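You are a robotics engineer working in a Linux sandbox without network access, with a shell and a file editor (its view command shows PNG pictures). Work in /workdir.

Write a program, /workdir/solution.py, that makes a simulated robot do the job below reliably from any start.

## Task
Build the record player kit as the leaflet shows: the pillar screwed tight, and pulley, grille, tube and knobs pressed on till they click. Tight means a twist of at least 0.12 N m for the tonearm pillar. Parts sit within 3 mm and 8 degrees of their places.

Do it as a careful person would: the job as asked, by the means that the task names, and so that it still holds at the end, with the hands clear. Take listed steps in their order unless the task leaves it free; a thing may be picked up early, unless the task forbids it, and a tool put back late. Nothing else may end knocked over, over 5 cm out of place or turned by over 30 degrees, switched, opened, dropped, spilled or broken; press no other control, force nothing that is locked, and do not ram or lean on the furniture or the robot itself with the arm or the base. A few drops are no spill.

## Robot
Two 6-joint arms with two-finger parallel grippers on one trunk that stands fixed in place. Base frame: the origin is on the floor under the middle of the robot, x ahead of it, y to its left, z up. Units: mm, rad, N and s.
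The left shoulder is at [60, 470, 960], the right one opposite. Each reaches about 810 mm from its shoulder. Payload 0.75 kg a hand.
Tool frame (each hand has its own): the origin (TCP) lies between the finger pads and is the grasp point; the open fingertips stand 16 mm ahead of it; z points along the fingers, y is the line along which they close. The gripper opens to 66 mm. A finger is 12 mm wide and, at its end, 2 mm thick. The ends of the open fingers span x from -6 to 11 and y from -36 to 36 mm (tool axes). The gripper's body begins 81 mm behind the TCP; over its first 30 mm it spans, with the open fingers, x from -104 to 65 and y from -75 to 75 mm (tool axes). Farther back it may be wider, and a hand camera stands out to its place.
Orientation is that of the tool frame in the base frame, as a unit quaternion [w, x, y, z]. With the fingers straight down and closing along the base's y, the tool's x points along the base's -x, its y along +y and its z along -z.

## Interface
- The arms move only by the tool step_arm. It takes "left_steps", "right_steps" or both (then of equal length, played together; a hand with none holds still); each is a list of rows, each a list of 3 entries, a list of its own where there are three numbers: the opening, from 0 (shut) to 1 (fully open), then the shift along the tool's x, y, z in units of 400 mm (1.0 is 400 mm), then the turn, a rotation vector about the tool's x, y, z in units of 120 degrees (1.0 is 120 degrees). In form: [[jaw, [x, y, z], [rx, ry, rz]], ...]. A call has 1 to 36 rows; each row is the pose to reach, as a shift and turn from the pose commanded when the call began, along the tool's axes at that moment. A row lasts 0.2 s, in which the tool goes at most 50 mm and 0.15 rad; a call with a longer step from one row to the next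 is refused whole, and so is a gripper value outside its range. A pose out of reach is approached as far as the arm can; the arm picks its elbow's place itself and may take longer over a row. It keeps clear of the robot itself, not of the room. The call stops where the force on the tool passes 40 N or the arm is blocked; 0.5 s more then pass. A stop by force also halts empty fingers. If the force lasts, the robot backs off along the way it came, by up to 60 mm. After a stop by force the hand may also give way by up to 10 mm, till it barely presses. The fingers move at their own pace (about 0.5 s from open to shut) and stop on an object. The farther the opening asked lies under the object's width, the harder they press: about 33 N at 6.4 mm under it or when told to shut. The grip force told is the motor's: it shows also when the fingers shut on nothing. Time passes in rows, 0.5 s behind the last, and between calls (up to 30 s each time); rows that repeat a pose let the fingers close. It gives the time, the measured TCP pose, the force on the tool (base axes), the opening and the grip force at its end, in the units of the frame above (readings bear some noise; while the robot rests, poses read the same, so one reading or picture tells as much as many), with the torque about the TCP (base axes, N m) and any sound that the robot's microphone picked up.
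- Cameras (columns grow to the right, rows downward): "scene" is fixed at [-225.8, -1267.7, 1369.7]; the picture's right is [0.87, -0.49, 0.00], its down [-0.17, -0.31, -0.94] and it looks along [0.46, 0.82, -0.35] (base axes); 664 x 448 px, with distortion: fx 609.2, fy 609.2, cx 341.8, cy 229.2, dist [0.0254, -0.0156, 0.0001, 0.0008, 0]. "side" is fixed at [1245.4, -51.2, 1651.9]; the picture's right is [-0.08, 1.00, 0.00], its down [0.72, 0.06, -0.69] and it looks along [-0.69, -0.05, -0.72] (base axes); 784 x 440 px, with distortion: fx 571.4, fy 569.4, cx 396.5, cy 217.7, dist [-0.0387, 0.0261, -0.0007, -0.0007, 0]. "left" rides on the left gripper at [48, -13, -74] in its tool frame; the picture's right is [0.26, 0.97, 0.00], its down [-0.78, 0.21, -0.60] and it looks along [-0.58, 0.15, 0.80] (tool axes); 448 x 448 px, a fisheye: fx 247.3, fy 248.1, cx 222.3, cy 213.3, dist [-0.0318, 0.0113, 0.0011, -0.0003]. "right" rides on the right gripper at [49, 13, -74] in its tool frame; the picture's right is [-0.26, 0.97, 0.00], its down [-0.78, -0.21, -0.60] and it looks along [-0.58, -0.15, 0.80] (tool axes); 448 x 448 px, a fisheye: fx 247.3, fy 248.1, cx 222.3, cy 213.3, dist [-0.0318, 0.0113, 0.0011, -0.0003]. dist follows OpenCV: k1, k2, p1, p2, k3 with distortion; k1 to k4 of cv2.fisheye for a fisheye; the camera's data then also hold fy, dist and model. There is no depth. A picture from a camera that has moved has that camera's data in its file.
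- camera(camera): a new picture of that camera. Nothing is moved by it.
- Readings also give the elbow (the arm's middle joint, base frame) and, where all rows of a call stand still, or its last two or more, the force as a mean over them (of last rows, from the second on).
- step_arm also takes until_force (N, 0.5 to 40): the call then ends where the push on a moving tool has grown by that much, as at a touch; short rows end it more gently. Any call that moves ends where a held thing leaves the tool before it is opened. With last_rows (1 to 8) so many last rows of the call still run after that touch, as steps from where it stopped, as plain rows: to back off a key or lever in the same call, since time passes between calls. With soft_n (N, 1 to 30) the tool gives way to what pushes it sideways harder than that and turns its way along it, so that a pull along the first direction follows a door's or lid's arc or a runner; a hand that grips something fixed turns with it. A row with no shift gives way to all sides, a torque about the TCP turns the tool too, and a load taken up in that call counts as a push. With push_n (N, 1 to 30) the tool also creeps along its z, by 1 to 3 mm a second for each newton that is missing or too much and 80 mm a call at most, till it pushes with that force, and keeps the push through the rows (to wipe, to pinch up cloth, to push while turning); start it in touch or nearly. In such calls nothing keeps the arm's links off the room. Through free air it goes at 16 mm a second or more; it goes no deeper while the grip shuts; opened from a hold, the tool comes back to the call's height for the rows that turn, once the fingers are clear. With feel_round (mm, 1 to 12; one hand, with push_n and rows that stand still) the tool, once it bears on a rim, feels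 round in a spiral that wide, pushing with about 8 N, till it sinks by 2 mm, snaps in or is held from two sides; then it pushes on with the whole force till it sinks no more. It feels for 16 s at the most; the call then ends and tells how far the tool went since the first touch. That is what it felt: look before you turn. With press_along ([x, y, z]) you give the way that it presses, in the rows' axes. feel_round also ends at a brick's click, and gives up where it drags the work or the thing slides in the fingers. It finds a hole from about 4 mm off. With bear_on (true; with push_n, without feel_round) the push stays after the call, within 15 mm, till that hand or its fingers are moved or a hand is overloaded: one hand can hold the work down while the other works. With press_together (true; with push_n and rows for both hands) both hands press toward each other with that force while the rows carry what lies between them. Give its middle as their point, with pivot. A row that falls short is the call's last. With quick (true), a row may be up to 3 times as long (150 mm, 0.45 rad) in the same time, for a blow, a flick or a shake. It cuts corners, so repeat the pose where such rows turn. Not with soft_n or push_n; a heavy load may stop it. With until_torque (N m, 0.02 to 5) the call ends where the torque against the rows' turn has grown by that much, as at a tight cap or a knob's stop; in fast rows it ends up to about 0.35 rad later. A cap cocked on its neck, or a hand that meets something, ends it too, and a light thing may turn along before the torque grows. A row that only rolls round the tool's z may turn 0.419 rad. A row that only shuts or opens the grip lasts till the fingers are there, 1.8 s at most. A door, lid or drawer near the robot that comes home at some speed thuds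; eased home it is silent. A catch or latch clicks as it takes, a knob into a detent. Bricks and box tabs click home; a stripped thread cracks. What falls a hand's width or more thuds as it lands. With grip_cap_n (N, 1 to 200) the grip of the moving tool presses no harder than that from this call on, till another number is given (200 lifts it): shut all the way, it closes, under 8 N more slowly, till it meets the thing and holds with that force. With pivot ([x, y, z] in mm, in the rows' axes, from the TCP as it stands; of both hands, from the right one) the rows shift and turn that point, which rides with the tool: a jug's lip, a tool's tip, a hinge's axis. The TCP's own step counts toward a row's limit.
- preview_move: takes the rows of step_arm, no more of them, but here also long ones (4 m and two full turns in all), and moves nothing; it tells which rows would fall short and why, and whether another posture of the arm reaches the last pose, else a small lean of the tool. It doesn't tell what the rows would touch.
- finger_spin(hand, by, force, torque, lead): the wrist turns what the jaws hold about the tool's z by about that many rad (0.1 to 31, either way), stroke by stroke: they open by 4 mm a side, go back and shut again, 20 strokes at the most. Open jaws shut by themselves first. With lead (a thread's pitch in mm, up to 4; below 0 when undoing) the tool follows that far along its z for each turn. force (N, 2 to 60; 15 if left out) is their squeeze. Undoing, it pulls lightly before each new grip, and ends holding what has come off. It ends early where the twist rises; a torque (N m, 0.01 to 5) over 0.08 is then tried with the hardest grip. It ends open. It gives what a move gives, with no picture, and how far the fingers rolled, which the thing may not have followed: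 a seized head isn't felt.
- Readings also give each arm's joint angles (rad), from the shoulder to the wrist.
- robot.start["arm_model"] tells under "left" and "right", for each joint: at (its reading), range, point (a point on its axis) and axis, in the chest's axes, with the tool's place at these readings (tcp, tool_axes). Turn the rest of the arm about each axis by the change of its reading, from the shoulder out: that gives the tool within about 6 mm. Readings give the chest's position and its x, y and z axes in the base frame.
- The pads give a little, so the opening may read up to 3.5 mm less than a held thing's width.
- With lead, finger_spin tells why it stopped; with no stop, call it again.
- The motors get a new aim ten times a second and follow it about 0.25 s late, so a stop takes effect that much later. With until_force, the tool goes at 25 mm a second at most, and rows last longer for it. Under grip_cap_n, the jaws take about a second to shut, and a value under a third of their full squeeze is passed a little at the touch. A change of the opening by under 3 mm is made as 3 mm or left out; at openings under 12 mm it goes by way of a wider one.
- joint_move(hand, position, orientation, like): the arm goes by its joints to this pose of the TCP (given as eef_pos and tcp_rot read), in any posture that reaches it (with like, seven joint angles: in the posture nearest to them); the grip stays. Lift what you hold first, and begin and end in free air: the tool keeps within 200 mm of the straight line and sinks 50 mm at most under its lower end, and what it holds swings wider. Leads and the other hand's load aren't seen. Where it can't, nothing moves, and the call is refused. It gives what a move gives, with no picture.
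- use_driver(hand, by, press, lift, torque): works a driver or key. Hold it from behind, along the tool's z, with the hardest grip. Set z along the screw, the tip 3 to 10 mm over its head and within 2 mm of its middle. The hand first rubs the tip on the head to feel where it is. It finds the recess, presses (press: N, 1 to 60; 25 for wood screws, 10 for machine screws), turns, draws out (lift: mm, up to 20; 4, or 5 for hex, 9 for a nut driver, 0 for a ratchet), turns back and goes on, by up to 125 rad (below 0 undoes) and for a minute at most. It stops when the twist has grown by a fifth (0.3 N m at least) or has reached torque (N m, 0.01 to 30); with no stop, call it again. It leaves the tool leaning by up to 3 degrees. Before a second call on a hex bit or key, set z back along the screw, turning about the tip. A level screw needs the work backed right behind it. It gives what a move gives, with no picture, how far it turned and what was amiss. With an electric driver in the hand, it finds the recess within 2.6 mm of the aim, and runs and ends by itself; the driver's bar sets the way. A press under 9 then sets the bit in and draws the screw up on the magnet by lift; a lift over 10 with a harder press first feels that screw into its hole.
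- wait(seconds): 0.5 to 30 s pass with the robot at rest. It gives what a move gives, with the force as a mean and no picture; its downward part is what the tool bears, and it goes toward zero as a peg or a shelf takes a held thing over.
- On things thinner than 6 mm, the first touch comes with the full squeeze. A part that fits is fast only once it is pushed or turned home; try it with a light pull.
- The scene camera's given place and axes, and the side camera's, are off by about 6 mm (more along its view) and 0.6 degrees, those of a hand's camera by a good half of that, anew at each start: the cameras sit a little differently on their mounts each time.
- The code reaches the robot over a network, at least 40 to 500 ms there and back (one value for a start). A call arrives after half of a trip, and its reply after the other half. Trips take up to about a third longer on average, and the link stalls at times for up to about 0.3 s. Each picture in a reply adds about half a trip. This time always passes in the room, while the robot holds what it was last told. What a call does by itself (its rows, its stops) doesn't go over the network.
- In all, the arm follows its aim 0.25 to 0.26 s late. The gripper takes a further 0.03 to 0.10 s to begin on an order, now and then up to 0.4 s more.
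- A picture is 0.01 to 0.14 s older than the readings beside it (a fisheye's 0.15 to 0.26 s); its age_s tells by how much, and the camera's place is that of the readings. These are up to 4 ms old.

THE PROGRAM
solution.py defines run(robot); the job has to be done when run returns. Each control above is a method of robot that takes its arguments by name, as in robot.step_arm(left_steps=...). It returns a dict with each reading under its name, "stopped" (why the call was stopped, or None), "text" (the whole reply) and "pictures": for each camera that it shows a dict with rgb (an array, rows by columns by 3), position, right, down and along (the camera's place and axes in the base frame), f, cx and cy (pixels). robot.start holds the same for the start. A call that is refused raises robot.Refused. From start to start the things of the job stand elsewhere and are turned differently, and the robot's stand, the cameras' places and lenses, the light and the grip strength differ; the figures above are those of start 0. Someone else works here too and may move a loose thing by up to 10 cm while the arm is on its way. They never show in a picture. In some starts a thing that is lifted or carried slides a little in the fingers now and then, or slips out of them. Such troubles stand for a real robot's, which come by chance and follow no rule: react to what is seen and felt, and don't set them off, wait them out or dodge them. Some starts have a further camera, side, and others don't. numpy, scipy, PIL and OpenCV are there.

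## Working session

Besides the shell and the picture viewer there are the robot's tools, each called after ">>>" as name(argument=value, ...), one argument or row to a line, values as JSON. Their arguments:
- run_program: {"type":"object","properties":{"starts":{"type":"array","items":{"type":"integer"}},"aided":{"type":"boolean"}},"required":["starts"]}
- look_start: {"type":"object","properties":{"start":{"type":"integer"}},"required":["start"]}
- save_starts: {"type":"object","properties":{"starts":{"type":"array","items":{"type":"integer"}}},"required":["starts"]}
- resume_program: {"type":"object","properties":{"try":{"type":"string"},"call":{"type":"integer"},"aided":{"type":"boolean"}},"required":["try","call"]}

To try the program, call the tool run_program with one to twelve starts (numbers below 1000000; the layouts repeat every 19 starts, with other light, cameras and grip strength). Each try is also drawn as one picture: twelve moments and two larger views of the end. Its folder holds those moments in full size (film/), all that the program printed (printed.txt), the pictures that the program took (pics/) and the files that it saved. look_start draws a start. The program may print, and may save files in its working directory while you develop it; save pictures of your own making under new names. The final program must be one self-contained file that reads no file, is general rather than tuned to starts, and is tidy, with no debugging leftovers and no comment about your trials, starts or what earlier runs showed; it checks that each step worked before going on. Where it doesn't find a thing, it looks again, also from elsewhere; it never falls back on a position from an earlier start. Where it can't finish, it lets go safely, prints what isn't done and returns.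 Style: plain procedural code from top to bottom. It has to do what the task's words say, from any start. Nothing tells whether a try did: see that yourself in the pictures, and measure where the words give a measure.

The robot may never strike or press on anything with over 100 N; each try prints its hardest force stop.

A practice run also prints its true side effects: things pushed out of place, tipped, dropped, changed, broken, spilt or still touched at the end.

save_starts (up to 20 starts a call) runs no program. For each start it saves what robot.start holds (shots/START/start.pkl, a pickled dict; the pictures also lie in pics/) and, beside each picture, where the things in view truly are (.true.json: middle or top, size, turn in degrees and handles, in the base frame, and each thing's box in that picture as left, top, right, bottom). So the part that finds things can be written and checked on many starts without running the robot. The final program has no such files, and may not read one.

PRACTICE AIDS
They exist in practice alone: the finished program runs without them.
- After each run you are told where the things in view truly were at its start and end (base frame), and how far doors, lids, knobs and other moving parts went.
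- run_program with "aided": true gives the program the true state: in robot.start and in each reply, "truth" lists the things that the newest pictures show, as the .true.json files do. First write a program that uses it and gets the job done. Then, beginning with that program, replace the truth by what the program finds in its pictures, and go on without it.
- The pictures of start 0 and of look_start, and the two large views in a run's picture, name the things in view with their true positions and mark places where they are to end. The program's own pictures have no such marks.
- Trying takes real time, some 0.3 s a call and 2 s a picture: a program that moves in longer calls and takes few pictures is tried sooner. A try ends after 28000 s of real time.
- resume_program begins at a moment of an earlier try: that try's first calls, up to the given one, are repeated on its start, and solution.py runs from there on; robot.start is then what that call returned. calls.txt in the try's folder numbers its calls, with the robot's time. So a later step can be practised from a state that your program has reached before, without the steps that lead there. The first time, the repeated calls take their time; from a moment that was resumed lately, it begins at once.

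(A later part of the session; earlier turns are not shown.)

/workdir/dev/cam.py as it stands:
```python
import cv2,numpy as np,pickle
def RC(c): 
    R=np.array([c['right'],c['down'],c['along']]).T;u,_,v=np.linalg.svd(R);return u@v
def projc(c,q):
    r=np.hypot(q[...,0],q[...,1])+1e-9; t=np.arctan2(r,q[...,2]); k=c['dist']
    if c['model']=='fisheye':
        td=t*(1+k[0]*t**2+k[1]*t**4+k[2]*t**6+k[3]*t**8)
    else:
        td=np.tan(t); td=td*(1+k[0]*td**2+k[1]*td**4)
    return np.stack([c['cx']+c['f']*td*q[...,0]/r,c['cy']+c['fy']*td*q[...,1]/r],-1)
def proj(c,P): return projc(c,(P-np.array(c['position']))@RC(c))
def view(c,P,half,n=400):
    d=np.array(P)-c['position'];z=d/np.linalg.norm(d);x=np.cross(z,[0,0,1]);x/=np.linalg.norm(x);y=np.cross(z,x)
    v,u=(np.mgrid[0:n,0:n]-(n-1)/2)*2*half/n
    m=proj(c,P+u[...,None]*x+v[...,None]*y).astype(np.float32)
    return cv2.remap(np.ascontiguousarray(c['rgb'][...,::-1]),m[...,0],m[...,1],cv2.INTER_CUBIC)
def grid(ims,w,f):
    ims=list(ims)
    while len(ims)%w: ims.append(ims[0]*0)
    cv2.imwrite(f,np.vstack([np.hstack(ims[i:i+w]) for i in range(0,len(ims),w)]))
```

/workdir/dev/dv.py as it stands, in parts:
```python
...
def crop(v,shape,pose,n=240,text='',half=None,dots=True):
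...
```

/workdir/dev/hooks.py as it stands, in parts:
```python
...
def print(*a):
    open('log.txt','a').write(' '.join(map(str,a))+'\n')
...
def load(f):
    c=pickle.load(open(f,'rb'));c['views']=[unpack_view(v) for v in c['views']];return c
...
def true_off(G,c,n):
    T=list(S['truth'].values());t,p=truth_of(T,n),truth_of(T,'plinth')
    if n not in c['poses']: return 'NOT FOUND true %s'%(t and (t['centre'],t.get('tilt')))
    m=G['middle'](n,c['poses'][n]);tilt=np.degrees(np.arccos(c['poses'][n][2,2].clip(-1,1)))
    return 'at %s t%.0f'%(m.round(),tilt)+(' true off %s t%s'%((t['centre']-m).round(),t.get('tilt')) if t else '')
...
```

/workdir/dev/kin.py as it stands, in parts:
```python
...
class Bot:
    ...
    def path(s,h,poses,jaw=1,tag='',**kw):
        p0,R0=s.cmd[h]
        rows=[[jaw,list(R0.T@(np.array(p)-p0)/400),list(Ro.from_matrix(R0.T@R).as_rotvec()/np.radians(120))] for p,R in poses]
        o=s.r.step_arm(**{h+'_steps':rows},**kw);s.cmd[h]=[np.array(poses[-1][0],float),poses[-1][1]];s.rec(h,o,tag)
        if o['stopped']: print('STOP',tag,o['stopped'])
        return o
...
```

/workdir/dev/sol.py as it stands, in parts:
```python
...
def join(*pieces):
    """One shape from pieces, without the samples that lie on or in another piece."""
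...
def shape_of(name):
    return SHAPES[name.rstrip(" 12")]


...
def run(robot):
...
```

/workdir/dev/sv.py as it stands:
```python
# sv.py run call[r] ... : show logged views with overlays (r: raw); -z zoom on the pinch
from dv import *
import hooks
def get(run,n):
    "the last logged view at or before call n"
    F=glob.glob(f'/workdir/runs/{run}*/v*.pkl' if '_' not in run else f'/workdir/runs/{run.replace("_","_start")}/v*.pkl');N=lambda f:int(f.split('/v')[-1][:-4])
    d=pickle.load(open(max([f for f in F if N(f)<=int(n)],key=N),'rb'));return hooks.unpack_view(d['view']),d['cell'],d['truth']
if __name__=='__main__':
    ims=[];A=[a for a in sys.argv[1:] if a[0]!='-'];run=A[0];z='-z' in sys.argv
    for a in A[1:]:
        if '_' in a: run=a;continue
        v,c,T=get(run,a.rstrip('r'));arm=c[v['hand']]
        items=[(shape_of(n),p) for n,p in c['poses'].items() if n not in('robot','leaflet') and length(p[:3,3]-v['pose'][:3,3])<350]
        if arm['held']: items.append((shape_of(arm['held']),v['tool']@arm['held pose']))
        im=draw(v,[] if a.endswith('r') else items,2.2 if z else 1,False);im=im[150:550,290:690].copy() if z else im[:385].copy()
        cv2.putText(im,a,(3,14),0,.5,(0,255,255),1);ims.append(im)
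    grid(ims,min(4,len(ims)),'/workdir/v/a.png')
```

```bash
cd /workdir; sed -i "s/'NOT FOUND true %s'%(t and (t\['centre'\],t.get('tilt')))/'NOT FOUND true %s'%(t and [t['centre'],t.get('tilt')])/" dev/hooks.py; cd runs; for s in 1901 1902 1912; do echo -- $s; grep -v "^==" 032_start$s/log.txt | grep -v "spot" | sed '/CRASH/,$d' | cut -c1-170; done; echo; echo 1908; grep -v "^==\|spot" 032_start1908/log.txt | head -150 | cut -c1-170 | sed 's/^ *//; s/  */ /g'
```

```text
-- 1901
  #143 examine hub 0.32 ends 0.23 0.05
  #143 find pulley 0.08
-- 1902
  #131 find motor 0.29
  #141 examine motor 0.31
  #141 find hub 0.14
  #151 examine hub 0.11 ends 0.09 0.02
-- 1912
  #129 find motor 0.04

1908
#142 examine hub 0.44 ends 0.17 0.12
#142 find tonearm 0.18
#152 examine tonearm 0.18
#152 find pillar 0.18
#163 examine pillar 0.23 ends 0.13 0.05
#163 plan_slide left [552.8 121.5] -> [296. 96.] (goal [296. 96.])
#177 reach_in seen 0.63 miss [-0.5 -0.9 -0.9] width 45.3
#195 locate_plinth [295.4 88.7] yaw -90.4
#195 plan_pick motor left w30/30 pitch 60 lean 26 cost 2.4 at [366. 505. 754.] t82 true off [-2. -1. 1.] t81
#205 reach_in seen 0.39 miss [-0.7 -0.1 0.5] width 28.5
#206 plan_put seat lean 60
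#209 held 0.27 moved [0.6 0.1 0.1] w 28.5 tilt 1/2
#213 held 0.21 moved [-0.2 -0.4 -0.1] w 28.5 tilt 0/1
entry [-0.5 0.1 -5.3] [-1.3, 0.9, 3.7]
left [ 0.1 -0.6 0.6] [-3.0, 3.6, 11.8]
#238 inspect motor 0.34 at [-104.7 -35.8 0.6] err [ 0.4 -0.3 0.5] TRUE [-105. -35. 1.] tilt 0
#238 plan_pick bush left w28/28 pitch 0 lean 1 cost 0.0 at [526. 536. 758.] t1 true off [-2. -1. 1.] t0
#248 reach_in seen 0.54 miss [ 0.5 -0.1 0.5] width 26.7
#249 plan_put seat lean 0
#252 held 0.05 moved [ 0.1 0. -0. ] w 26.7 tilt 0/2
#256 held 0.05 moved [ 0. -0. 0.1] w 26.7 tilt 0/2
entry [-0.2 -0.3 0.9] [-2.2, 2.3, 6.0]
#264 the left went: [1.6, -1.4, -5.1] | row 2 (left hand): SANK
felt [ 1.2 -1.4 -4.6] [-0.6, -0.3, 1.5]
left [ 2.7 -2.8 10.7] [-2.9, 5.1, 14.7]
#280 inspect bush 0.52 at [-53. 2.3 6.4] err [ 3.1 10.9 7.1] TRUE [-53. 2. 8.] tilt 14
pressed 44 [ -2.4 2.9 -10.9] [0.5, -2.0, 34.6]
#310 inspect bush 0.60 at [-55.9 -1.1 -4.9] err [ 1.4 -0.4 4.3] TRUE [-55. 0. -3.] tilt 0
#310 plan_pick pulley right w14/14 pitch 38 lean 36 cost 2.1 at [ 536. -204. 752.] t2 true off [-3. -1. 1.] t0
#324 reach_in seen 0.12 miss [-0.2 0.2 1.8] width 12.9
#325 plan_put seat lean 38
#328 held 0.41 moved [ 0. 0.1 -1. ] w 12.9 tilt 1/3
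#332 held 0.40 moved [-0.1 0.2 -0.2] w 12.9 tilt 1/3
entry [ 0.6 -0.1 -6.4] [0.6, 3.1, 1.5]
left [0.4 2. 0.7] [-4.2, -10.1, 8.9]
#359 inspect pulley 0.25 at [-105.3 -35.6 17.3] err [0.3 0.3 0.9] TRUE [-105. -35. 18.] tilt 0
#376 heard: snap
pressed 32 [-0.5 -2.2 -1.3] [1.7, -0.9, 25.5]
#387 inspect pulley 0.20 at [-105.1 -35.7 16.4] err [ 0.1 -0.6 1.6] TRUE [-105. -36. 17.] tilt 0
#387 plan_pick idler right w30/30 pitch 38 lean 37 cost 2.1 at [ 511. -261. 750.] t1 true off [-4. -2. 1.] t0
#398 reach_in seen 0.53 miss [ 0. -0.4 1.1] width 28.8
#399 plan_put seat lean 38
#403 held 0.50 moved [-0. -0.4 0.5] w 28.8 tilt 0/1
#407 held 0.51 moved [-0. -0. -0.] w 28.8 tilt 1/1
entry [ 0.4 1.1 -2. ] [-0.8, -2.6, 4.7]
#418 the right went: [-0.5, -0.8, -10.4] | row 2 (right hand): SANK
felt [ 0.1 0.8 -11. ] [1.1, 0.9, -0.1]
left [0.4 1. 0.8] [-2.0, -11.9, 7.1]
#434 inspect idler 0.62 at [-92.2 -17.3 17.5] err [0.2 0. 0.4] TRUE [-92. -17. 18.] tilt 0
#434 plan_pick hub left w50/50 pitch 22 lean 22 cost 0.4 at [464. 447. 769.] t43 true off [-3. -1. 1.] t44
#445 reach_in seen 0.44 miss [-0.3 -0.2 0.7] width 48.3
#446 plan_put seat lean 22
#450 held 0.34 moved [ 0.4 1.5 -0.7] w 48.3 tilt 0/0
#454 held 0.38 moved [ 0.1 -0. 0. ] w 48.3 tilt 1/0
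entry [ 0. 0.3 -5.4] [0.7, -0.7, 1.1]
left [-0.3 0.1 0.2] [0.6, 0.9, 7.4]
#480 inspect hub 0.48 at [-55. -0.2 19.2] err [0.2 0.2 0.2] TRUE [-55. 0. 20.] tilt 0
#480 plan_pick platter left w43/43 pitch 8 lean 8 cost 2.0 at [603. 415. 764.] t0 true off [-2. -2. 1.] t0
#490 reach_in seen 0.55 miss [-0.2 -0.9 0.7] width 44.2
#491 plan_put seat lean 8
#494 track_plinth NONE
Setback: the plinth is not where it was
#497 held 0.69 moved [-0.2 0.9 -0.9] w 44.2 tilt 1/1
#505 put_aside ok
#507 track_plinth NONE
#510 locate_plinth [295.7 88.5] yaw -90.4
#519 inspect idler 0.57 at [-92.1 -17.3 17.3] err [ 0.2 -0.2 1. ] TRUE [-92. -17. 18.] tilt 0
#528 inspect hub 0.47 at [-55. -0.1 19.1] err [0.1 0.1 0.4] TRUE [-55. 0. 20.] tilt 0
#537 plan_pick platter left w43/50 pitch 38 lean 38 cost inf at [521. 167. 744.] t1 true off [-3. -1. 1.] t0
Setback: the platter can't be taken as it lies
#539 track_plinth NONE
#542 locate_plinth [295.3 88.5] yaw -90.4
#597 plan_pick platter left w43/43 pitch 0 lean 0 cost 0.7 at [521. 167. 744.] t0 true off [-3. -1. 1.] t0
#608 reach_in seen 0.65 miss [0.2 1.4 0.2] width 44.4
#609 plan_put seat lean 0
#612 held 0.60 moved [-0.1 -0.6 -0.8] w 44.4 tilt 1/1
#616 held 0.61 moved [ 0.1 -0. 0. ] w 44.4 tilt 1/1
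entry [ 0.4 0.1 -5.6] [-0.4, 0.2, -2.3]
left [ 1.7 -1.9 2.8] [0.8, -0.1, 3.8]
#640 inspect platter 0.55 at [-55.2 -0.1 30.1] err [0.2 0.1 0.2] TRUE [-55. -1. 32.] tilt 0
#640 plan_pick adapter right w38/38 pitch 22 lean 22 cost 1.2 at [ 444. -281. 751.] t0 true off [-4. -2. -0.] t0
#652 reach_in seen 0.62 miss [1.1 0.7 2.3] width 36.8
#653 plan_put seat lean 22
#656 held 0.01 moved [ 0. -1.3 -1.1] w 36.8 tilt 0/0
#660 held 0.01 moved [ 0. 0. -0.1] w 36.8 tilt 0/0
entry [-0.2 0.1 -6. ] [0.0, 1.7, 1.8]
left [ 0.2 1.4 -0.9] [-0.2, 0.1, 9.6]
#687 inspect adapter 0.47 at [-55.4 0.8 40.2] err [ 0.9 -0.4 2.4] TRUE [-56. 0. 43.] tilt 0
#687 plan_pick rest right w18/18 pitch 15 lean 15 cost 0.4 at [ 593. -158. 781.] t0 true off [-3. -2. 1.] t0
#700 reach_in seen 0.52 miss [-0.6 0.4 1.2] width 16.8
#701 plan_put seat lean 15
#704 held 0.48 moved [-0.4 0.5 0.7] w 16.8 tilt 1/0
#708 held 0.45 moved [ 0.8 -0.1 0.2] w 16.8 tilt 1/1
entry [ 0.3 0.2 -3.7] [-0.3, -1.2, 5.9]
#720 the right went: [1.0, -0.4, -12.3] | row 2 (right hand): SANK
felt [ 1.6 -0.6 -16.1] [-0.8, -1.4, -0.3]
left [ 1.7 -0. -2.2] [-2.9, -3.2, 8.7]
#739 inspect rest 0.51 at [ 55. -27.9 20.7] err [ 0.1 -0.3 0.2] TRUE [ 55. -28. 22.] tilt 0
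#739 plan_pick pillar right w23/23 pitch 105 lean 48 cost 9.3 at [ 690. -118. 757.] t88 true off [-3. -1. 1.] t90
#751 reach_in seen 0.34 miss [-0.5 -3.6 0.9] width 21.2
#752 plan_put stop [ 305. -189.] lean 15
#755 held 0.15 moved [-1.7 2.1 2.5] w 21.2 tilt 92/93
#764 plan_pick pillar left w23/23 pitch 60 lean 30 cost 1.5 at [ 296. -168. 751.] t90 true off [-5. 0. 35.] t93
#776 reach_in seen 0.28 miss [-0.3 -1.2 0.2] width 21.4
#777 plan_put seat lean 60
#780 held 0.22 moved [-0.4 0.3 0.2] w 21.4 tilt 1/2
#784 held 0.13 moved [ 0.2 -0.9 -0.3] w 21.2 tilt 1/1
entry [-1.3 -2.3 0.6] [-6.7, 5.1, 5.3]
#788 the left went: [1.3, 3.0, -8.9] | row 2 (left hand): SANK
felt [ 0.6 0.3 -8.4] [-0.6, 0.7, -2.0]
left [0.5 0. 3.1] [-6.4, 6.3, 7.4]
#805 inspect pillar 0.14 at [55.7 62.3 25.5] err [0.8 2.3 0.3] TRUE [55. 61. 27.] tilt 0
#818 reach_in seen 0.46 miss [ 0.4 -0.2 1.7] width 21.9
[0.07, 0.13, 0.14, 0.07, 0.07, 0.11] [ 0.2 -0.5 2.6]
#839 reach_in seen 0.46 miss [-1.8 -0.1 3.3] width 21.6
[0.06, 0.05, 0.05, 0.08, 0.07, 0.11] [-0.1 1.1 4. ]
#860 reach_in seen 0.46 miss [-0.3 -0.2 2. ] width 21.9
[0.09, 0.06, 0.09, 0.1, 0.11, 0.13] [0.1 0.2 3. ]
#881 reach_in seen 0.46 miss [-2.5 -0.3 3.2] width 21.9
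[0.17, 0.28, 0.28, 0.4, 0.26, 0.24] [ 2. -6.8 2.9]
#903 reach_in seen 0.46 miss [-0.2 0.1 1.7] width 21.9
[0.16, 0.24, 0.23, 0.3, 0.36, 0.23] [ 1.8 -6. 1.9]
#923 inspect pillar 0.15 at [55.4 62.3 23.6] err [0.5 0.4 0.6] TRUE [55. 62. 24.] tilt 0
#923 plan_pick tonearm right w22/22 pitch 30 lean 31 cost 1.1 at [525. -76. 755.] t17 true off [-3. -1. -0.] t17
#935 reach_in seen 0.32 miss [0.3 0.2 0.8] width 20.7
#936 plan_put seat lean 30
#939 held 0.29 moved [ 0.4 -0.3 -0.9] w 20.7 tilt 1/1
#943 held 0.28 moved [-0.2 -0. -0.1] w 20.7 tilt 0/1
entry [-0.1 -0.6 -5.4] [-0.6, -1.0, 2.3]
left [ 0.5 0. -2.1] [-2.2, -0.7, 7.0]
#969 inspect tonearm 0.41 at [55.1 9.1 51.1] err [0.2 0.1 0.4] TRUE [55. 9. 52.] tilt 0
#969 plan_pick counterweight right w24/24 pitch 83 lean 7 cost 0.5 at [ 550. -133. 757.] t90 true off [-4. -1. 1.] t87
#979 reach_in seen 0.35 miss [-0.8 -0.3 0.7] width 23.0
#980 plan_put seat lean 17
#983 held 0.40 moved [ 0.5 0.8 -0.5] w 23.0 tilt 91/71
#987 held 0.30 moved [-0.2 0.2 -0.3] w 23.0 tilt 90/71
entry [-6.7 0.2 -0.5] [6.8, 7.4, -2.2]
left [ 0.3 0.2 -0. ] [4.9, 7.3, -1.8]
#1013 inspect counterweight 0.51 at [55.1 89.5 51.4] err [0.1 0.4 1.6] TRUE [55. 89. 52.] tilt 75
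#1013 plan_pick cartridge right w24/24 pitch 22 lean 22 cost 2.1 at [ 593. -219. 759.] t1 true off [-3. -1. 1.] t0
#1024 reach_in seen 0.51 miss [ 1.5 1.1 -0.4] width 23.0
#1025 plan_put seat lean 23
#1040 held 0.34 moved [-0.1 -0.3 0.4] w 23.0 tilt 1/4
#1044 held 0.46 moved [-0.1 -0.1 0.3] w 23.0 tilt 1/4
entry [ 0.9 0.1 -2.2] [-1.3, -2.0, 5.2]
#1053 the right went: [0.1, 2.3, -5.9]
felt [ 1. 2.7 -8. ] [0.6, -1.4, 1.6]
left [1.1 5.8 3.1] [-1.0, -2.4, 7.0]
pressed 40 [ 0.1 -7.4 -0.5] [2.9, 6.9, 31.6]
#1094 inspect cartridge 0.63 at [ 57. -74.4 51.7] err [0.2 0.4 0.4] TRUE [ 56. -74. 53.] tilt 1
```

```bash
cd /workdir; cat > dev/lg.sh <<'EOF'
#!/bin/bash
# lg.sh run_start [from [to]] : compact log
f=/workdir/runs/${1/_/_start}/log.txt
awk -v a=${2:-0} -v b=${3:-99999} '{if(match($0,/^  #[0-9]+/))n=substr($0,4,RLENGTH-3)+0; if(n>=a&&n<=b)print}' $f | grep -v "^==" | grep -v "spot.*true off \[ *-\?[0-9]\. *-\?[0-9]\. *-\?[0-9]\.\]\|spot knob . at" | cut -c1-170 | sed 's/^ *//; s/  */ /g; s/\[ /[/g; s/ | row 2 ([a-z]* hand)//; s/\. / /g; s/\.\]/]/g; s/plan_//; s/reach_in //; s/true off/off/' | awk '/ (pick|inspect|slide|find|locate_plinth) |^Setback/{printf "\n"} {printf "%s; ",$0} END{print ""}'
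EOF
chmod +x dev/lg.sh; dev/lg.sh 032_1904; dev/lg.sh 032_1909; dev/lg.sh 032_1916
```

```text
#139 examine hub 0.41 ends 0.18 0.09; 
#139 find pillar 0.20; #150 examine pillar 0.21 ends 0.21 0.12; 
#150 slide left [484.6 5.5] -> [356 -16] (goal [356 -16]); #166 seen 0.66 miss [-1.9 -1.4 -1.3] width 47.8; #170 row 4 (left hand): the held thing left the tool; 
#176 locate_plinth [424.7 0.1] yaw -166.5; 
#176 slide left [424.7 0.1] -> [356 -16] (goal [356 -16]); 
Setback: the plinth is not where it was; 
#182 locate_plinth [478.6 4.7] yaw -166.6; 
#182 slide left [478.6 4.7] -> [356 -16] (goal [356 -16]); #197 seen 0.66 miss [-1.7 -1.5 -0.9] width 48.2; #202 row 4 (left hand): the held thing left the tool; 
#208 locate_plinth [410.5 1.5] yaw -162.9; 
#208 slide left [410.5 1.5] -> [356 -16] (goal [356 -16]); #219 seen 0.65 miss [-1 -1.2 0.9] width 45.9; 
#229 locate_plinth [345.1 -21.1] yaw -165.7; 
#229 pick motor left w30/30 pitch 52 lean 29 cost 1.2 at [480 179 754] t81 off [-1 -2 1] t81; #240 seen 0.42 miss [0.1 1.3 3.4] width 28.2; #241 put seat lean 52; #244 held 0.24 moved [0.2 -1.4 -2.3] w 28.2 tilt 0/1; #248 held 0.26 moved [0.1 0.2 -0.3] w 28.2 tilt 0/1; entry [0.1 -0.3 -3.8] [-4.1, 4.7, 4.7]; #259 the left went: [-0.4, -0.2, -10.8]: SANK; felt [-0.5 -0.7 -14.3] [-0.4, 0.6, -0.4]; left [-0.2 -1.2 5.5] [-6.6, 8.0, 8.1]; 
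#274 inspect motor 0.36 at [-105 -35.8 0.5] err [0.3 -0.4 0.3] TRUE [-105.5 -34.5 1 ] tilt 0; 
#274 pick bush left w16/16 pitch 128 lean 50 cost 8.9 at [438 509 754] t178 off [4 -2 -1] t180; #285 seen 0.28 miss [0.2 -0.4 1.1] width 14.9; #286 put stop [276 198] lean 57; #289 held 0.31 moved [0.1 -0.2 -0.3] w 14.9 tilt 71/73; 
#299 pick bush left w28/28 pitch 52 lean 23 cost 1.3 at [280 200 752] t71 off [1 -2 42] t73; #309 seen 0.57 miss [0.6 -0.2 -0.2] width 26.6; #310 put seat lean 52; #313 held 0.21 moved [0 0.3 0.9] w 26.6 tilt 0/1; #317 held 0.26 moved [0.1 -0.6 1.1] w 26.6 tilt 1/1; entry [-0.6 0 -2.5] [-6.9, 5.6, 3.8]; #326 the left went: [1.9, 0.9, -6.0]; felt [0.9 1.5 -8.3] [0.6, 0.4, 2.1]; left [0.9 1.4 9.7] [-7.0, 10.7, 9.2]; 
#342 inspect bush 0.42 at [-55.5 -0.6 5.5] err [0.8 10 1.1] TRUE [-55.5 0.4 7 ] tilt 2; pressed 44 [-0.1 -1.6 -5.2] [0.0, 0.0, 33.1]; 
#374 inspect bush 0.32 at [-54.8 0.6 0.1] err [0.6 4.6 0.3] TRUE [-54.3 1.2 1 ] tilt 6; pressed 44 [0.3 -1.6 -0.4] [-1.0, -0.7, 32.0]; 
#405 inspect bush 0.47 at [-54.6 0.1 -0.4] err [0.4 4.1 4 ] TRUE [-54.3 1.2 0 ] tilt 5; 
#405 pick bush right w28/28 pitch 0 lean 4 cost 0.2 at [397 -7 780] t4 off [-1 -2 0] t5; #416 seen 0.54 miss [0.7 -0.2 0.5] width 26.9; #417 put seat lean 0; 
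Setback: the plinth is not where it was; #421 row 4 (right hand): the force on the tool passed its limit at 40 N (the readings are from after the stop); #422 stopped (right hand): the held thing left the tool; 
Setback: the bush is not held as it should be; 
#427 locate_plinth [331.3 -103.3] yaw 178.4; 
#437 inspect bush 0.55 at [-55.1 0.6 1.8] err [0.6 6.3 4 ] TRUE [-55.1 1.1 4 ] tilt 6; pressed 40 [0.2 1.3 -5.7] [2.7, 3.1, 33.6]; 
#466 inspect bush 0.43 at [-54.7 0.1 -4.3] err [0.3 0.2 2.6] TRUE [-55.1 1.1 -3 ] tilt 1; 
#466 pick pulley right w14/14 pitch 7 lean 9 cost 0.6 at [569 -152 746] t2 off [-5 -4 1] t0; #477 seen 0.55 miss [-0.3 -0.9 0.2] width 12.5; #478 put seat lean 7; #481 held 0.03 moved [-0.1 0.1 0.4] w 12.5 tilt 1/2; #485 held 0.03 moved [-0 -0 0.1] w 12.5 tilt 1/2; entry [0 -0.2 -4.9] [-1.3, -1.7, 1.7]; left [0.6 0.5 -1.1] [3.5, 4.3, 10.4]; 
#510 inspect pulley 0.19 at [-105.2 -36.1 17.4] err [0.4 0.4 0.7] TRUE [-104.9 -34.7 18 ] tilt 0; #525 heard: snap; pressed 20 [-0.4 -0.6 -1 ] [2.3, 1.2, 16.1]; 
#536 inspect pulley 0.21 at [-105.4 -36.2 16.5] err [0.6 -0.5 1.9] TRUE [-105.9 -34.7 17 ] tilt 0; 
#536 pick idler right w30/30 pitch 0 lean 0 cost 0.3 at [523 -379 751] t0 off [0 -37 -0] t0; 
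Setback: the idler is not where it was; #541 track_plinth NONE; 
#544 locate_plinth [331.4 -103.4] yaw 178.3; 
#553 pick idler right w30/30 pitch 0 lean 2 cost 0.5 at [531 -413 751] t2 off [-8 -3 0] t0; #563 seen 0.61 miss [1.1 1.1 1.1] width 28.6; #564 put seat lean 0; #567 held 0.51 moved [-0.3 -1.3 -0.2] w 28.6 tilt 1/2; #571 held 0.50 moved [-0.3 -0.1 0.3] w 28.6 tilt 1/2; entry [0.6 1 -7.1] [-0.1, -0.3, 2.0]; left [1.1 1.2 -1.6] [0.3, -0.4, 7.4]; 
#597 inspect idler 0.59 at [-92.1 -17.6 18.2] err [0.2 0.7 1.6] TRUE [-92.5 -16.2 18 ] tilt 0; 
#597 pick hub left w7/7 pitch 52 lean 46 cost 3.2 at [367 353 764] t89 off [3 -2 1] t90; #608 seen 0.25 miss [-0.2 -0.2 1.4] width 5.4; #609 put seat lean 52; #612 held 0.39 moved [0 -0.4 -0.8] w 5.4 tilt 0/1; #616 held 0.31 moved [0.1 -0.1 0 ] w 5.4 tilt 0/1; entry [-0.1 -0.3 -6.5] [-2.0, 2.6, 1.6]; left [0.2 -1 0.3] [-4.5, 6.2, 7.3]; 
#642 inspect hub 0.49 at [-54.6 0.9 20.2] err [1 1.2 0.7] TRUE [-55.1 2.1 20 ] tilt 1; 
#642 pick platter left w43/43 pitch 23 lean 23 cost 2.6 at [598 335 765] t1 off [2 -5 0] t0; #653 seen 0.59 miss [-0.6 -0.4 3.4] width 45.9; #654 put seat lean 23; #657 track_plinth NONE; 
Setback: the plinth is not where it was; #658 row 5 (left hand): the force on the tool passed its limit at 40 N (the readings are from after the stop); #661 held 0.22 moved [-1.8 1.4 2.9] w 44.6 tilt 2/2; #670 put_aside ok; 
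#672 locate_plinth [330.8 -103.6] yaw 178.4; 
#682 inspect idler 0.63 at [-92.2 -17.6 17.5] err [0.3 -0 0.8] TRUE [-92.5 -16.2 18 ] tilt 0; 
#691 inspect hub 0.47 at [-54.8 0.1 19.3] err [0.2 0.3 0.3] TRUE [-55.1 1.1 20 ] tilt 0; 
#701 pick platter left w43/50 pitch 38 lean 37 cost inf at [312 119 744] t1 off [-1 -1 1] t0; 
Setback: the platter can't be taken as it lies; 
#703 locate_plinth [331.3 -102.8] yaw 178.4; 
#760 pick platter left w43/50 pitch 38 lean 37 cost inf at [312 119 745] t1 off [-1 -1 0] t0; 
Setback: the platter can't be taken as it lies; 
#762 locate_plinth [331.2 -103.5] yaw 178.4; 
#833 find pillar 0.22; #842 examine pillar 0.23 ends 0.24 0.11; 
#842 pick platter left w43/50 pitch 38 lean 37 cost inf at [312 119 744] t0 off [-1 -1 1] t0; 
Setback: the platter can't be taken as it lies; #844 track_plinth NONE; 
#847 locate_plinth [331.3 -103.6] yaw 178.4; 
#918 pick platter left w43/50 pitch 38 lean 38 cost inf at [312 119 745] t0 off [-1 -1 0] t0; 
Setback: the platter can't be taken as it lies; Not done: platter, adapter, rest, pillar, tonearm, counterweight, cartridge, tube, speaker, grille, knob 1, knob 2; 

#130 find motor 0.30; #140 examine motor 0.33; #149 examine hub 0.46 ends 0.22 0.16; 
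#149 find pillar 0.23; #159 examine pillar 0.23 ends 0.12 0.06; 
#159 slide right [532.3 67.4] -> [320 64] (goal [320 64]); #174 seen 0.74 miss [-2 2.1 -1.8] width 47.5; #179 row 1 (right hand): the held thing left the tool; 
#186 locate_plinth [462.8 74.3] yaw 70.5; 
#186 slide right [462.8 74.3] -> [332 48] (goal [332 48]); #198 seen 0.67 miss [-1.4 1.2 0.1] width 46.4; 
#212 locate_plinth [341.2 44.6] yaw 69.9; 
#212 pick motor left w30/30 pitch 8 lean 7 cost 0.1 at [409 333 766] t0 off [-2 1 -0] t0; #223 seen 0.31 miss [0.1 0.2 0.8] width 28.4; #224 put seat lean 8; #227 held 0.25 moved [-0.7 -0.4 -0.4] w 28.4 tilt 1/0; #231 held 0.27 moved [0.5 -0 0.1] w 28.4 tilt 0/1; entry [-0.1 0.7 -7.1] [-2.7, 7.0, 1.4]; left [0.4 -0.4 5.3] [0.9, -1.1, 13.0]; 
#257 inspect motor 0.35 at [-105.3 -36.2 0.7] err [0.3 -0.2 0.4] TRUE [-105 -36.1 1 ] tilt 0; 
#257 pick bush left w28/28 pitch 0 lean 1 cost 0.0 at [463 476 759] t1 off [-4 1 0] t0; #267 seen 0.53 miss [1.3 0.5 2 ] width 26.6; #268 put seat lean 0; #271 held 0.30 moved [-0.7 -2.2 -2.1] w 26.6 tilt 1/2; #275 held 0.40 moved [-0.8 0 0 ] w 26.6 tilt 1/1; entry [-0.4 0.2 -3.1] [-1.7, 3.4, 5.7]; #286 the left went: [0.9, -1.3, -4.3]: SANK; felt [0.6 -0.8 -7.3] [0.7, -0.2, 2.9]; left [0.8 -1.5 10.5] [-3.2, 6.0, 8.3]; 
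#303 inspect bush 0.49 at [-55.6 -0.5 6.6] err [0.8 11.1 1.6] TRUE [-56 -1.2 8 ] tilt 3; pressed 44 [-0.4 0.5 -7.7] [1.7, 4.7, 31.5]; 
#335 inspect bush 0.55 at [-55.4 0.5 -1.6] err [0.7 2.9 4.5] TRUE [-55.4 0.1 -1 ] tilt 5; pressed 44 [-0 0.4 -1.4] [0.9, 3.1, 31.8]; 
#365 inspect bush 0.54 at [-55.1 0.5 -3.5] err [0.6 1 3.6] TRUE [-55.4 0.1 -2 ] tilt 4; 
#365 pick pulley right w14/14 pitch 0 lean 2 cost 0.3 at [554 -260 752] t2 off [-0 2 1] t0; #375 seen 0.39 miss [1.4 -1.1 1.1] width 12.6; #376 put seat lean 0; #379 held 0.12 moved [-0.3 -1.8 -0.6] w 12.6 tilt 1/2; #383 held 0.10 moved [-0.1 -0.1 0.1] w 12.6 tilt 1/2; entry [-0.8 0 -5.7] [-1.4, 0.5, 0.7]; left [0.1 0.8 -0.5] [0.2, 0.4, 8.6]; 
#406 inspect pulley 0.21 at [-105.3 -35.9 17.2] err [0.4 0.2 0.5] TRUE [-105.9 -36.4 18 ] tilt 0; #420 heard: snap; pressed 24 [1 1.5 -1.1] [-1.8, 0.1, 22.6]; 
#431 inspect pulley 0.19 at [-105 -36 16.6] err [0.2 -0.4 1 ] TRUE [-105 -36.1 17 ] tilt 0; 
#431 pick idler right w30/30 pitch 0 lean 1 cost 0.6 at [515 -334 750] t1 off [0 1 1] t0; #441 seen 0.53 miss [-1.2 -0.7 0.3] width 28.8; #442 put seat lean 0; #445 held 0.50 moved [-0.2 0.3 0.8] w 28.8 tilt 1/1; #449 held 0.41 moved [-0.3 -0 0.2] w 28.8 tilt 1/0; entry [0.2 1.2 -7.5] [-0.9, -2.2, 1.9]; left [0.4 1.7 -1.6] [-1.7, -2.7, 7.2]; 
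#473 inspect idler 0.63 at [-91.8 -17.4 17.7] err [0.2 0.2 1.2] TRUE [-91.6 -17.4 18 ] tilt 0; 
#473 pick hub left w50/50 pitch 0 lean 0 cost 0.0 at [438 399 777] t0 off [-3 2 0] t0; #484 seen 0.41 miss [0.2 -0.3 0.1] width 48.2; #485 put seat lean 0; #488 held 0.32 moved [-0.2 -0.2 -0.2] w 48.2 tilt 1/1; #492 held 0.34 moved [0.5 -0.1 0.2] w 48.2 tilt 1/0; entry [-0.3 -0.7 -6.3] [1.6, -2.8, 1.5]; left [0.2 -0.9 5.6] [0.4, 0.3, 7.3]; 
#518 inspect hub 0.46 at [-56.1 0.2 18.4] err [1.1 -0.6 3 ] TRUE [-56.6 0.7 21 ] tilt 4; 
#518 pick platter left w43/43 pitch 8 lean 8 cost 1.8 at [599 407 764] t1 off [-4 2 1] t0; #529 seen 0.52 miss [-0.7 -0.3 1.4] width 44.3; #530 put seat lean 8; #533 track_plinth NONE; 
Setback: the plinth is not where it was; #536 held 0.59 moved [-0 1.1 -1.5] w 44.3 tilt 1/1; #544 put_aside ok; #546 track_plinth NONE; 
#549 locate_plinth [340.8 45 ] yaw 69.7; 
#558 inspect idler 0.59 at [-91.8 -17.4 17.2] err [0.2 -0.3 1.7] TRUE [-92.5 -17.7 18 ] tilt 0; 
#567 inspect hub 0.47 at [-55.9 0.5 18.7] err [1 -0.3 3.1] TRUE [-56.6 0.7 21 ] tilt 4; 
#576 pick platter left w43/50 pitch 38 lean 38 cost inf at [278 329 744] t1 off [-2 1 1] t0; 
Setback: the platter can't be taken as it lies; 
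#578 locate_plinth [340.7 44.8] yaw 69.7; 
#625 pick platter left w43/50 pitch 38 lean 37 cost inf at [278 329 744] t0 off [-2 1 1] t0; 
Setback: the platter can't be taken as it lies; 
#627 locate_plinth [341.5 44.7] yaw 69.8; 
#698 find platter 0.29; #708 examine platter 0.34; 
#708 pick platter left w43/50 pitch 38 lean 38 cost inf at [279 330 744] t1 off [-3 0 1] t0; 
Setback: the platter can't be taken as it lies; 
#710 locate_plinth [341 47.5] yaw 69.8; 
#781 pick platter left w43/43 pitch 0 lean 0 cost 0.9 at [279 330 744] t0 off [-3 0 1] t0; #792 seen 0.62 miss [0.3 0.3 0.6] width 44.3; #793 put seat lean 0; #796 held 0.65 moved [0.2 0.1 -0.7] w 44.3 tilt 1/1; #800 held 0.64 moved [0 -0 0] w 44.3 tilt 0/0; entry [0.2 -0.4 1 ] [0.4, -1.2, 2.2]; #805 the left went: [-2.9, 1.5, -22.6]: SANK; felt [-2.3 0.8 -21.7] [-0.4, 1.2, -3.1]; left [-0.4 -0.4 1.5] [-0.7, 3.9, 8.7]; 
#823 inspect platter 0.44 at [-55.3 1.3 31.5] err [1.4 1.5 2.2] TRUE [-55.7 1 33 ] tilt 2; Not done: adapter, rest, pillar, tonearm, counterweight, cartridge, tube, speaker, grille, knob 1, knob 2; 
#140 examine hub 0.44 ends 0.22 0.09; 
#140 find pillar 0.26; #150 examine pillar 0.26 ends 0.18 0.05; #161 seen 0.42 miss [-0.4 1.3 -3.1] width 28.4; #165 held 0.28 moved [-0.5 0.2 1.5] w 28.4 tilt 81/82; #174 put_aside ok; 
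#183 slide left [553.5 17.8] -> [296 0] (goal [296 0]); #193 seen 0.75 miss [-0.6 0 0.5] width 44.9; 
#211 locate_plinth [291.6 -6.6] yaw -91.2; 
#211 pick motor left w30/30 pitch 38 lean 45 cost 1.5 at [280 280 754] t81 off [-5 2 1] t81; #222 seen 0.38 miss [-0.4 0.5 1.2] width 28.4; #223 put seat lean 38; #226 held 0.35 moved [-0.1 0 -1.2] w 28.4 tilt 1/2; #230 held 0.35 moved [0 0.5 -0.6] w 28.4 tilt 0/2; entry [0.2 -0.1 -3.2] [-0.6, 0.2, 3.9]; #241 the left went: [-0.2, 1.4, -13.2]: SANK; felt [-0.3 1.1 -15.8] [-2.4, 3.9, 0.1]; left [0.2 0.6 3.5] [-2.8, 5.6, 9.8]; 
#257 inspect motor 0.32 at [-105 -36.1 0.6] err [0 -0.3 0.2] TRUE [-105.4 -35.8 1 ] tilt 0; 
#257 pick bush left w28/28 pitch 0 lean 2 cost 0.0 at [414 430 758] t2 off [-5 2 1] t0; #267 seen 0.52 miss [0.4 -0.7 0.7] width 27.0; #268 put seat lean 0; #271 held 0.21 moved [-0.5 -0.8 -0.3] w 26.7 tilt 1/2; #275 held 0.28 moved [-0.6 -0.2 0.2] w 26.7 tilt 1/1; entry [0.6 0.1 -3 ] [1.0, 1.1, 4.8]; #285 the left went: [-1.4, 0.9, -5.6]; felt [-0.7 1 -8.3] [0.6, -0.2, -0.9]; left [0.3 -1.4 8.6] [-2.3, 4.1, 8.8]; 
#301 inspect bush 0.41 at [-54.5 -0 5.2] err [0.5 9.7 1.6] TRUE [-54 0.1 7 ] tilt 2; pressed 40 [0.3 2 -9.3] [1.1, -1.0, 35.4]; 
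#330 inspect bush 0.44 at [-55.5 -0.4 -5.2] err [0.6 -0.7 1.5] TRUE [-55 0 -3] tilt 0; 
#330 pick pulley right w14/14 pitch 75 lean 20 cost 6.4 at [629 -152 747] t88 off [-3 3 0] t90; #342 seen 0.49 miss [-1.2 -0.4 1.1] width 12.8; #343 put stop [293 -258] lean 15; #346 held 0.53 moved [0.8 -0.3 0.4] w 12.8 tilt 89/88; 
#355 pick pulley right w14/14 pitch 45 lean 45 cost 2.3 at [296 -264 747] t90 off [-1 3 40] t88; #365 seen 0.50 miss [0.3 1.5 0.6] width 12.8; #366 put seat lean 45; #369 held 0.35 moved [0 -0.2 0.7] w 12.8 tilt 0/179; #374 held 0.36 moved [0 -0.1 -0.1] w 12.8 tilt 0/179; entry [-0.4 -0.3 -5.5] [-3.3, -6.8, 1.6]; left [0.3 1.3 1.4] [-1.9, -6.1, 8.0]; 
#399 inspect pulley 0.32 at [-105.5 -36 16 ] err [0.5 -1 0.7] TRUE [-105.4 -35.8 17 ] tilt 180; pressed 44 [0.9 -0.3 0.4] [2.6, -6.0, 31.7]; 
#430 inspect pulley 0.31 at [-105.4 -36.1 16 ] err [0.5 -1 0.5] TRUE [-105.4 -35.8 17 ] tilt 180; pressed 40 [0.3 0.6 0.4] [2.4, -3.4, 38.1]; 
#459 inspect pulley 0.21 at [-105.2 -36.2 16.1] err [0.4 -0.9 1.5] TRUE [-105.4 -35.8 17 ] tilt 180; 
#459 pick pulley left w14/14 pitch 0 lean 2 cost 0.8 at [258 99 796] t2 off [-4 2 1] t180; #469 seen 0.40 miss [-0.4 0.2 0.6] width 12.8; #470 put seat lean 0; #473 held 0.17 moved [0.2 -0.3 -1 ] w 12.8 tilt 0/178; #477 held 0.16 moved [0.1 0.3 -0.5] w 12.8 tilt 0/178; entry [-0.2 0.1 -6 ] [0.1, 0.2, 1.6]; left [0.3 -1 -0.3] [-1.0, 2.4, 10.5]; 
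#501 inspect pulley 0.25 at [-104.4 -35.6 16.3] err [0.6 -0.7 0.7] TRUE [-104.4 -35.8 17 ] tilt 180; pressed 36 [0.2 0.8 0 ] [1.4, -2.1, 34.8]; 
#529 inspect pulley 0.32 at [-104.3 -35.5 15.9] err [0.7 -1.1 0.4] TRUE [-104.4 -34.8 17 ] tilt 180; pressed 40 [0.5 0.2 0.6] [0.7, -3.3, 37.1]; 
#558 inspect pulley 0.31 at [-104.3 -35.5 16 ] err [0.7 -1 0.9] TRUE [-104.4 -34.8 17 ] tilt 180; 
#558 pick pulley left w14/14 pitch 0 lean 1 cost 0.8 at [258 98 796] t1 off [-3 2 1] t180; 
Setback: the pulley is not where it was; 
#563 locate_plinth [291.7 -6.8] yaw -91.2; 
#572 inspect pulley 0.23 at [-103.9 -35.5 15.6] err [1.2 -1.4 1.4] TRUE [-104.4 -34.8 17 ] tilt 180; 
#572 pick pulley left w14/14 pitch 0 lean 1 cost 0.9 at [259 99 796] t1 off [-4 1 1] t180; #582 seen 0.37 miss [0.1 0.2 -0.5] width 12.8; #583 put seat lean 0; #586 held 0.14 moved [0.1 0.4 -0.4] w 12.8 tilt 0/178; #590 held 0.12 moved [0.1 0.2 -0.2] w 12.8 tilt 0/178; entry [-0.2 0.1 -6.6] [0.4, -0.5, 1.9]; left [-0 -0.4 -0 ] [-1.2, 2.9, 11.1]; 
#614 inspect pulley 0.23 at [-104.7 -35.5 16 ] err [0.5 -1 0.9] TRUE [-104.4 -35.8 17 ] tilt 180; pressed 36 [0.7 -0.2 0.4] [1.3, -2.9, 33.6]; 
#642 inspect pulley 0.21 at [-104.5 -35.4 16 ] err [0.7 -1 1 ] TRUE [-104.4 -34.8 17 ] tilt 180; pressed 40 [-0.9 0.8 0.3] [0.0, -0.6, 33.7]; 
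#671 inspect pulley 0.27 at [-104.3 -35.3 15.9] err [0.8 -1.1 1 ] TRUE [-104.4 -34.8 17 ] tilt 180; 
#671 pick pulley left w14/14 pitch 0 lean 1 cost 0.8 at [259 99 796] t1 off [-4 1 1] t180; #681 seen 0.18 miss [0.3 1 0.1] width 12.8; #682 put seat lean 0; #685 held 0.11 moved [0.1 0.1 -0.4] w 12.8 tilt 0/179; #689 held 0.11 moved [0.2 0.1 -0.2] w 12.8 tilt 0/178; entry [-0.1 -0.6 -5.5] [-0.3, 0.3, 0.4]; left [-0.1 -1.2 -0.2] [-0.1, 0.3, 7.8]; Not done: pulley, idler, hub, platter, adapter, rest, pillar, tonearm, counterweight, cartridge, tube, speaker, grille, knob 1, knob 2; 
```

```bash
cd /workdir/dev; cat > cr.py <<'EOF'
# cr.py name run call ... : close crops of a part as the cell believed it (held or placed); name may change between
from dv import *
from sv import get
ims=[];n=None
for a in sys.argv[1:]:
    if a[0]=='-': continue
    if '_' in a: run=a;continue
    if not a[0].isdigit(): n=a.replace('knob','knob ');continue
    v,c,T=get(run,a);arm=c[v['hand']];p=v['tool']@arm['held pose'] if arm['held']==n else c['poses'].get(n)
    if p is not None: ims.append(crop(v,shape_of(n),p,260,run[4:]+' '+a,dots='-d' in sys.argv))
grid(ims,min(6,len(ims)),'/workdir/v/a.png')
EOF
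rm -f ../v/a.png; python3 cr.py pulley 032_1916 336 346 360 369 393 396 399 424 427 430 464 473 032_1909 371 379 400 403 406 425 428 431 032_1908 328 353 356 359
```

```text
(no output)
```

View /workdir/v/a.png

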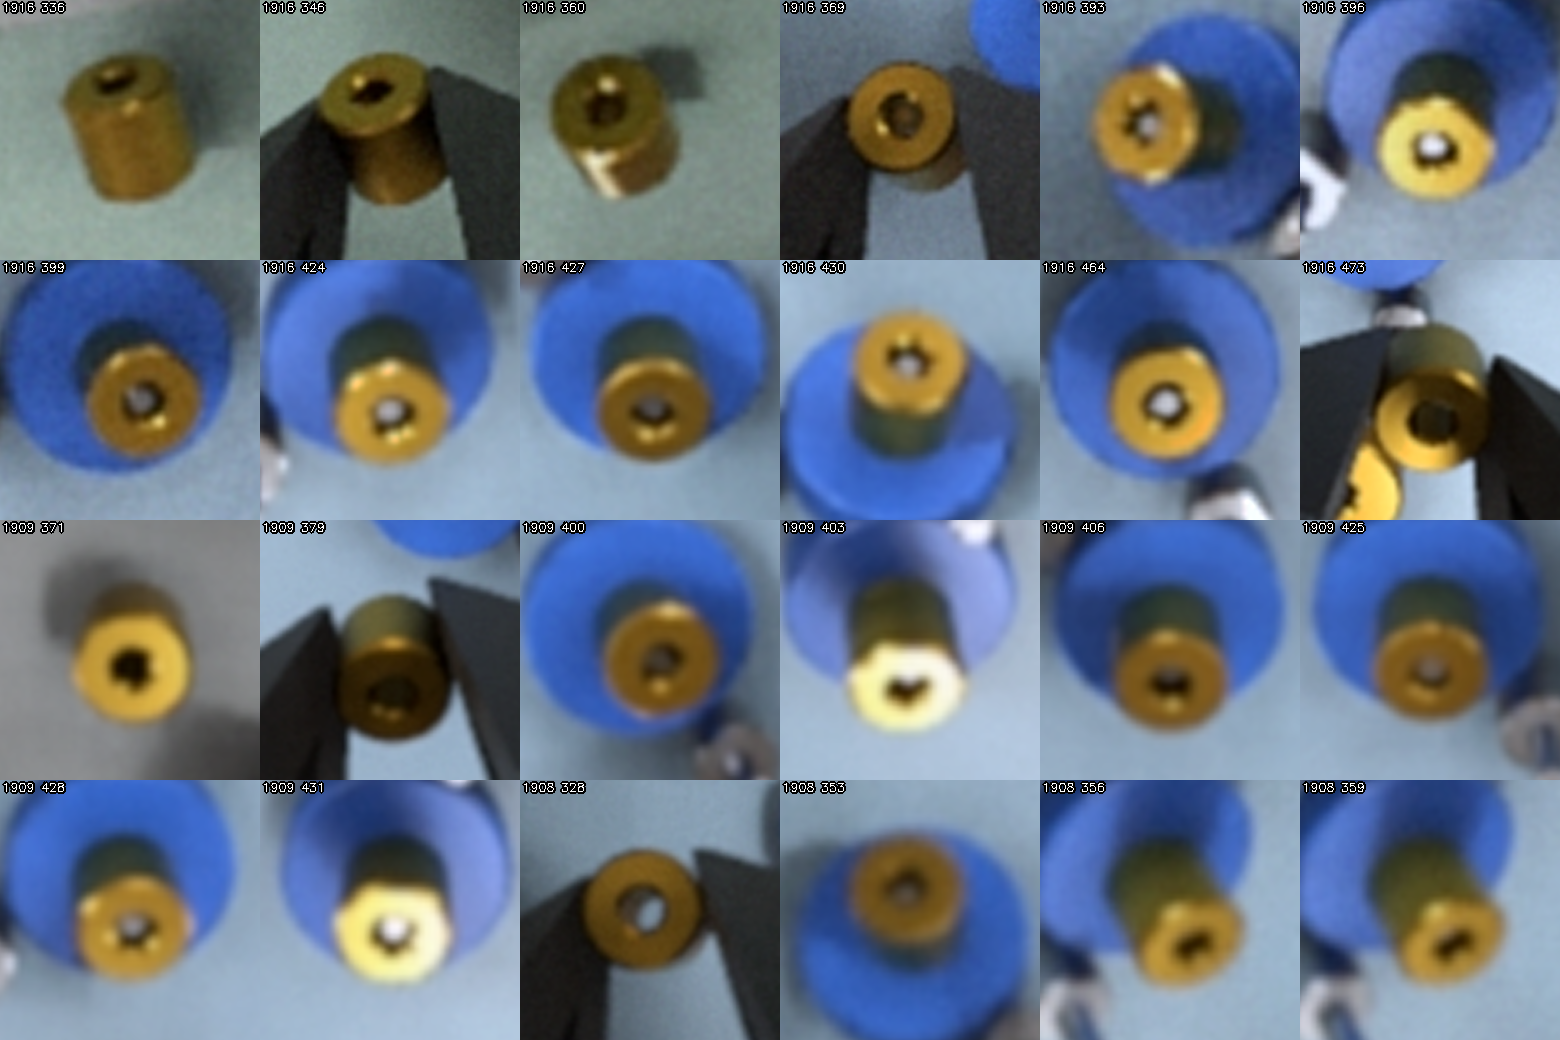

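```bash
cd /workdir/dev; cat > /tmp/d.py <<'EOF'
import sys;sys.path.insert(0,'/workdir/dev')
from dv import *
from sv import get
for n in('counterweight','pulley','idler','adapter'):
    o=[]
    for s in range(19):
        t=[t for t in pickle.load(open(f'cell{s}.pkl','rb'))['truth'] if n in t['name']][-1];o.append('%d:%d/%d'%(s,t['yaw'],t['tilt']) if n[0]=='c' else str(t['tilt']))
    print(n,t['size'],' '.join(o))
print(get('031_0',1400)[2]['counterweight'])
EOF
python3 /tmp/d.py; rm -f ../v/a.png; python3 cr.py counterweight 032_1908 975 983 987 1007 1010 1013 026_0 986 995 999 1024 1027 1030
```

```text
counterweight [24.0, 18.0, 24.0] 0:-11/90 1:-59/0 2:128/0 3:-98/101 4:-177/11 5:-143/0 6:140/63 7:-56/11 8:53/87 9:-15/0 10:64/0 11:-121/11 12:-147/0 13:-6/90 14:-99/11 15:-4/90 16:-158/0 17:-90/7 18:114/0
pulley [14.0, 14.0, 14.0] 0 0 0 0 0 0 90 0 0 0 0 0 0 0 0 0 90 0 0
idler [30.0, 30.0, 11.0] 0 0 0 0 0 0 0 0 0 0 0 0 0 0 0 0 0 0 0
adapter [38.0, 38.0, 11.0] 0 6 0 0 0 0 0 16 0 0 0 0 0 0 0 0 0 16 0
{'name': 'counterweight', 'centre': [381.0, -21.0, 832.0], 'size': [24.0, 18.0, 24.0], 'yaw': 89.0, 'tilt': 173, 'foot_top_z': [818.0, 845.0]}
```

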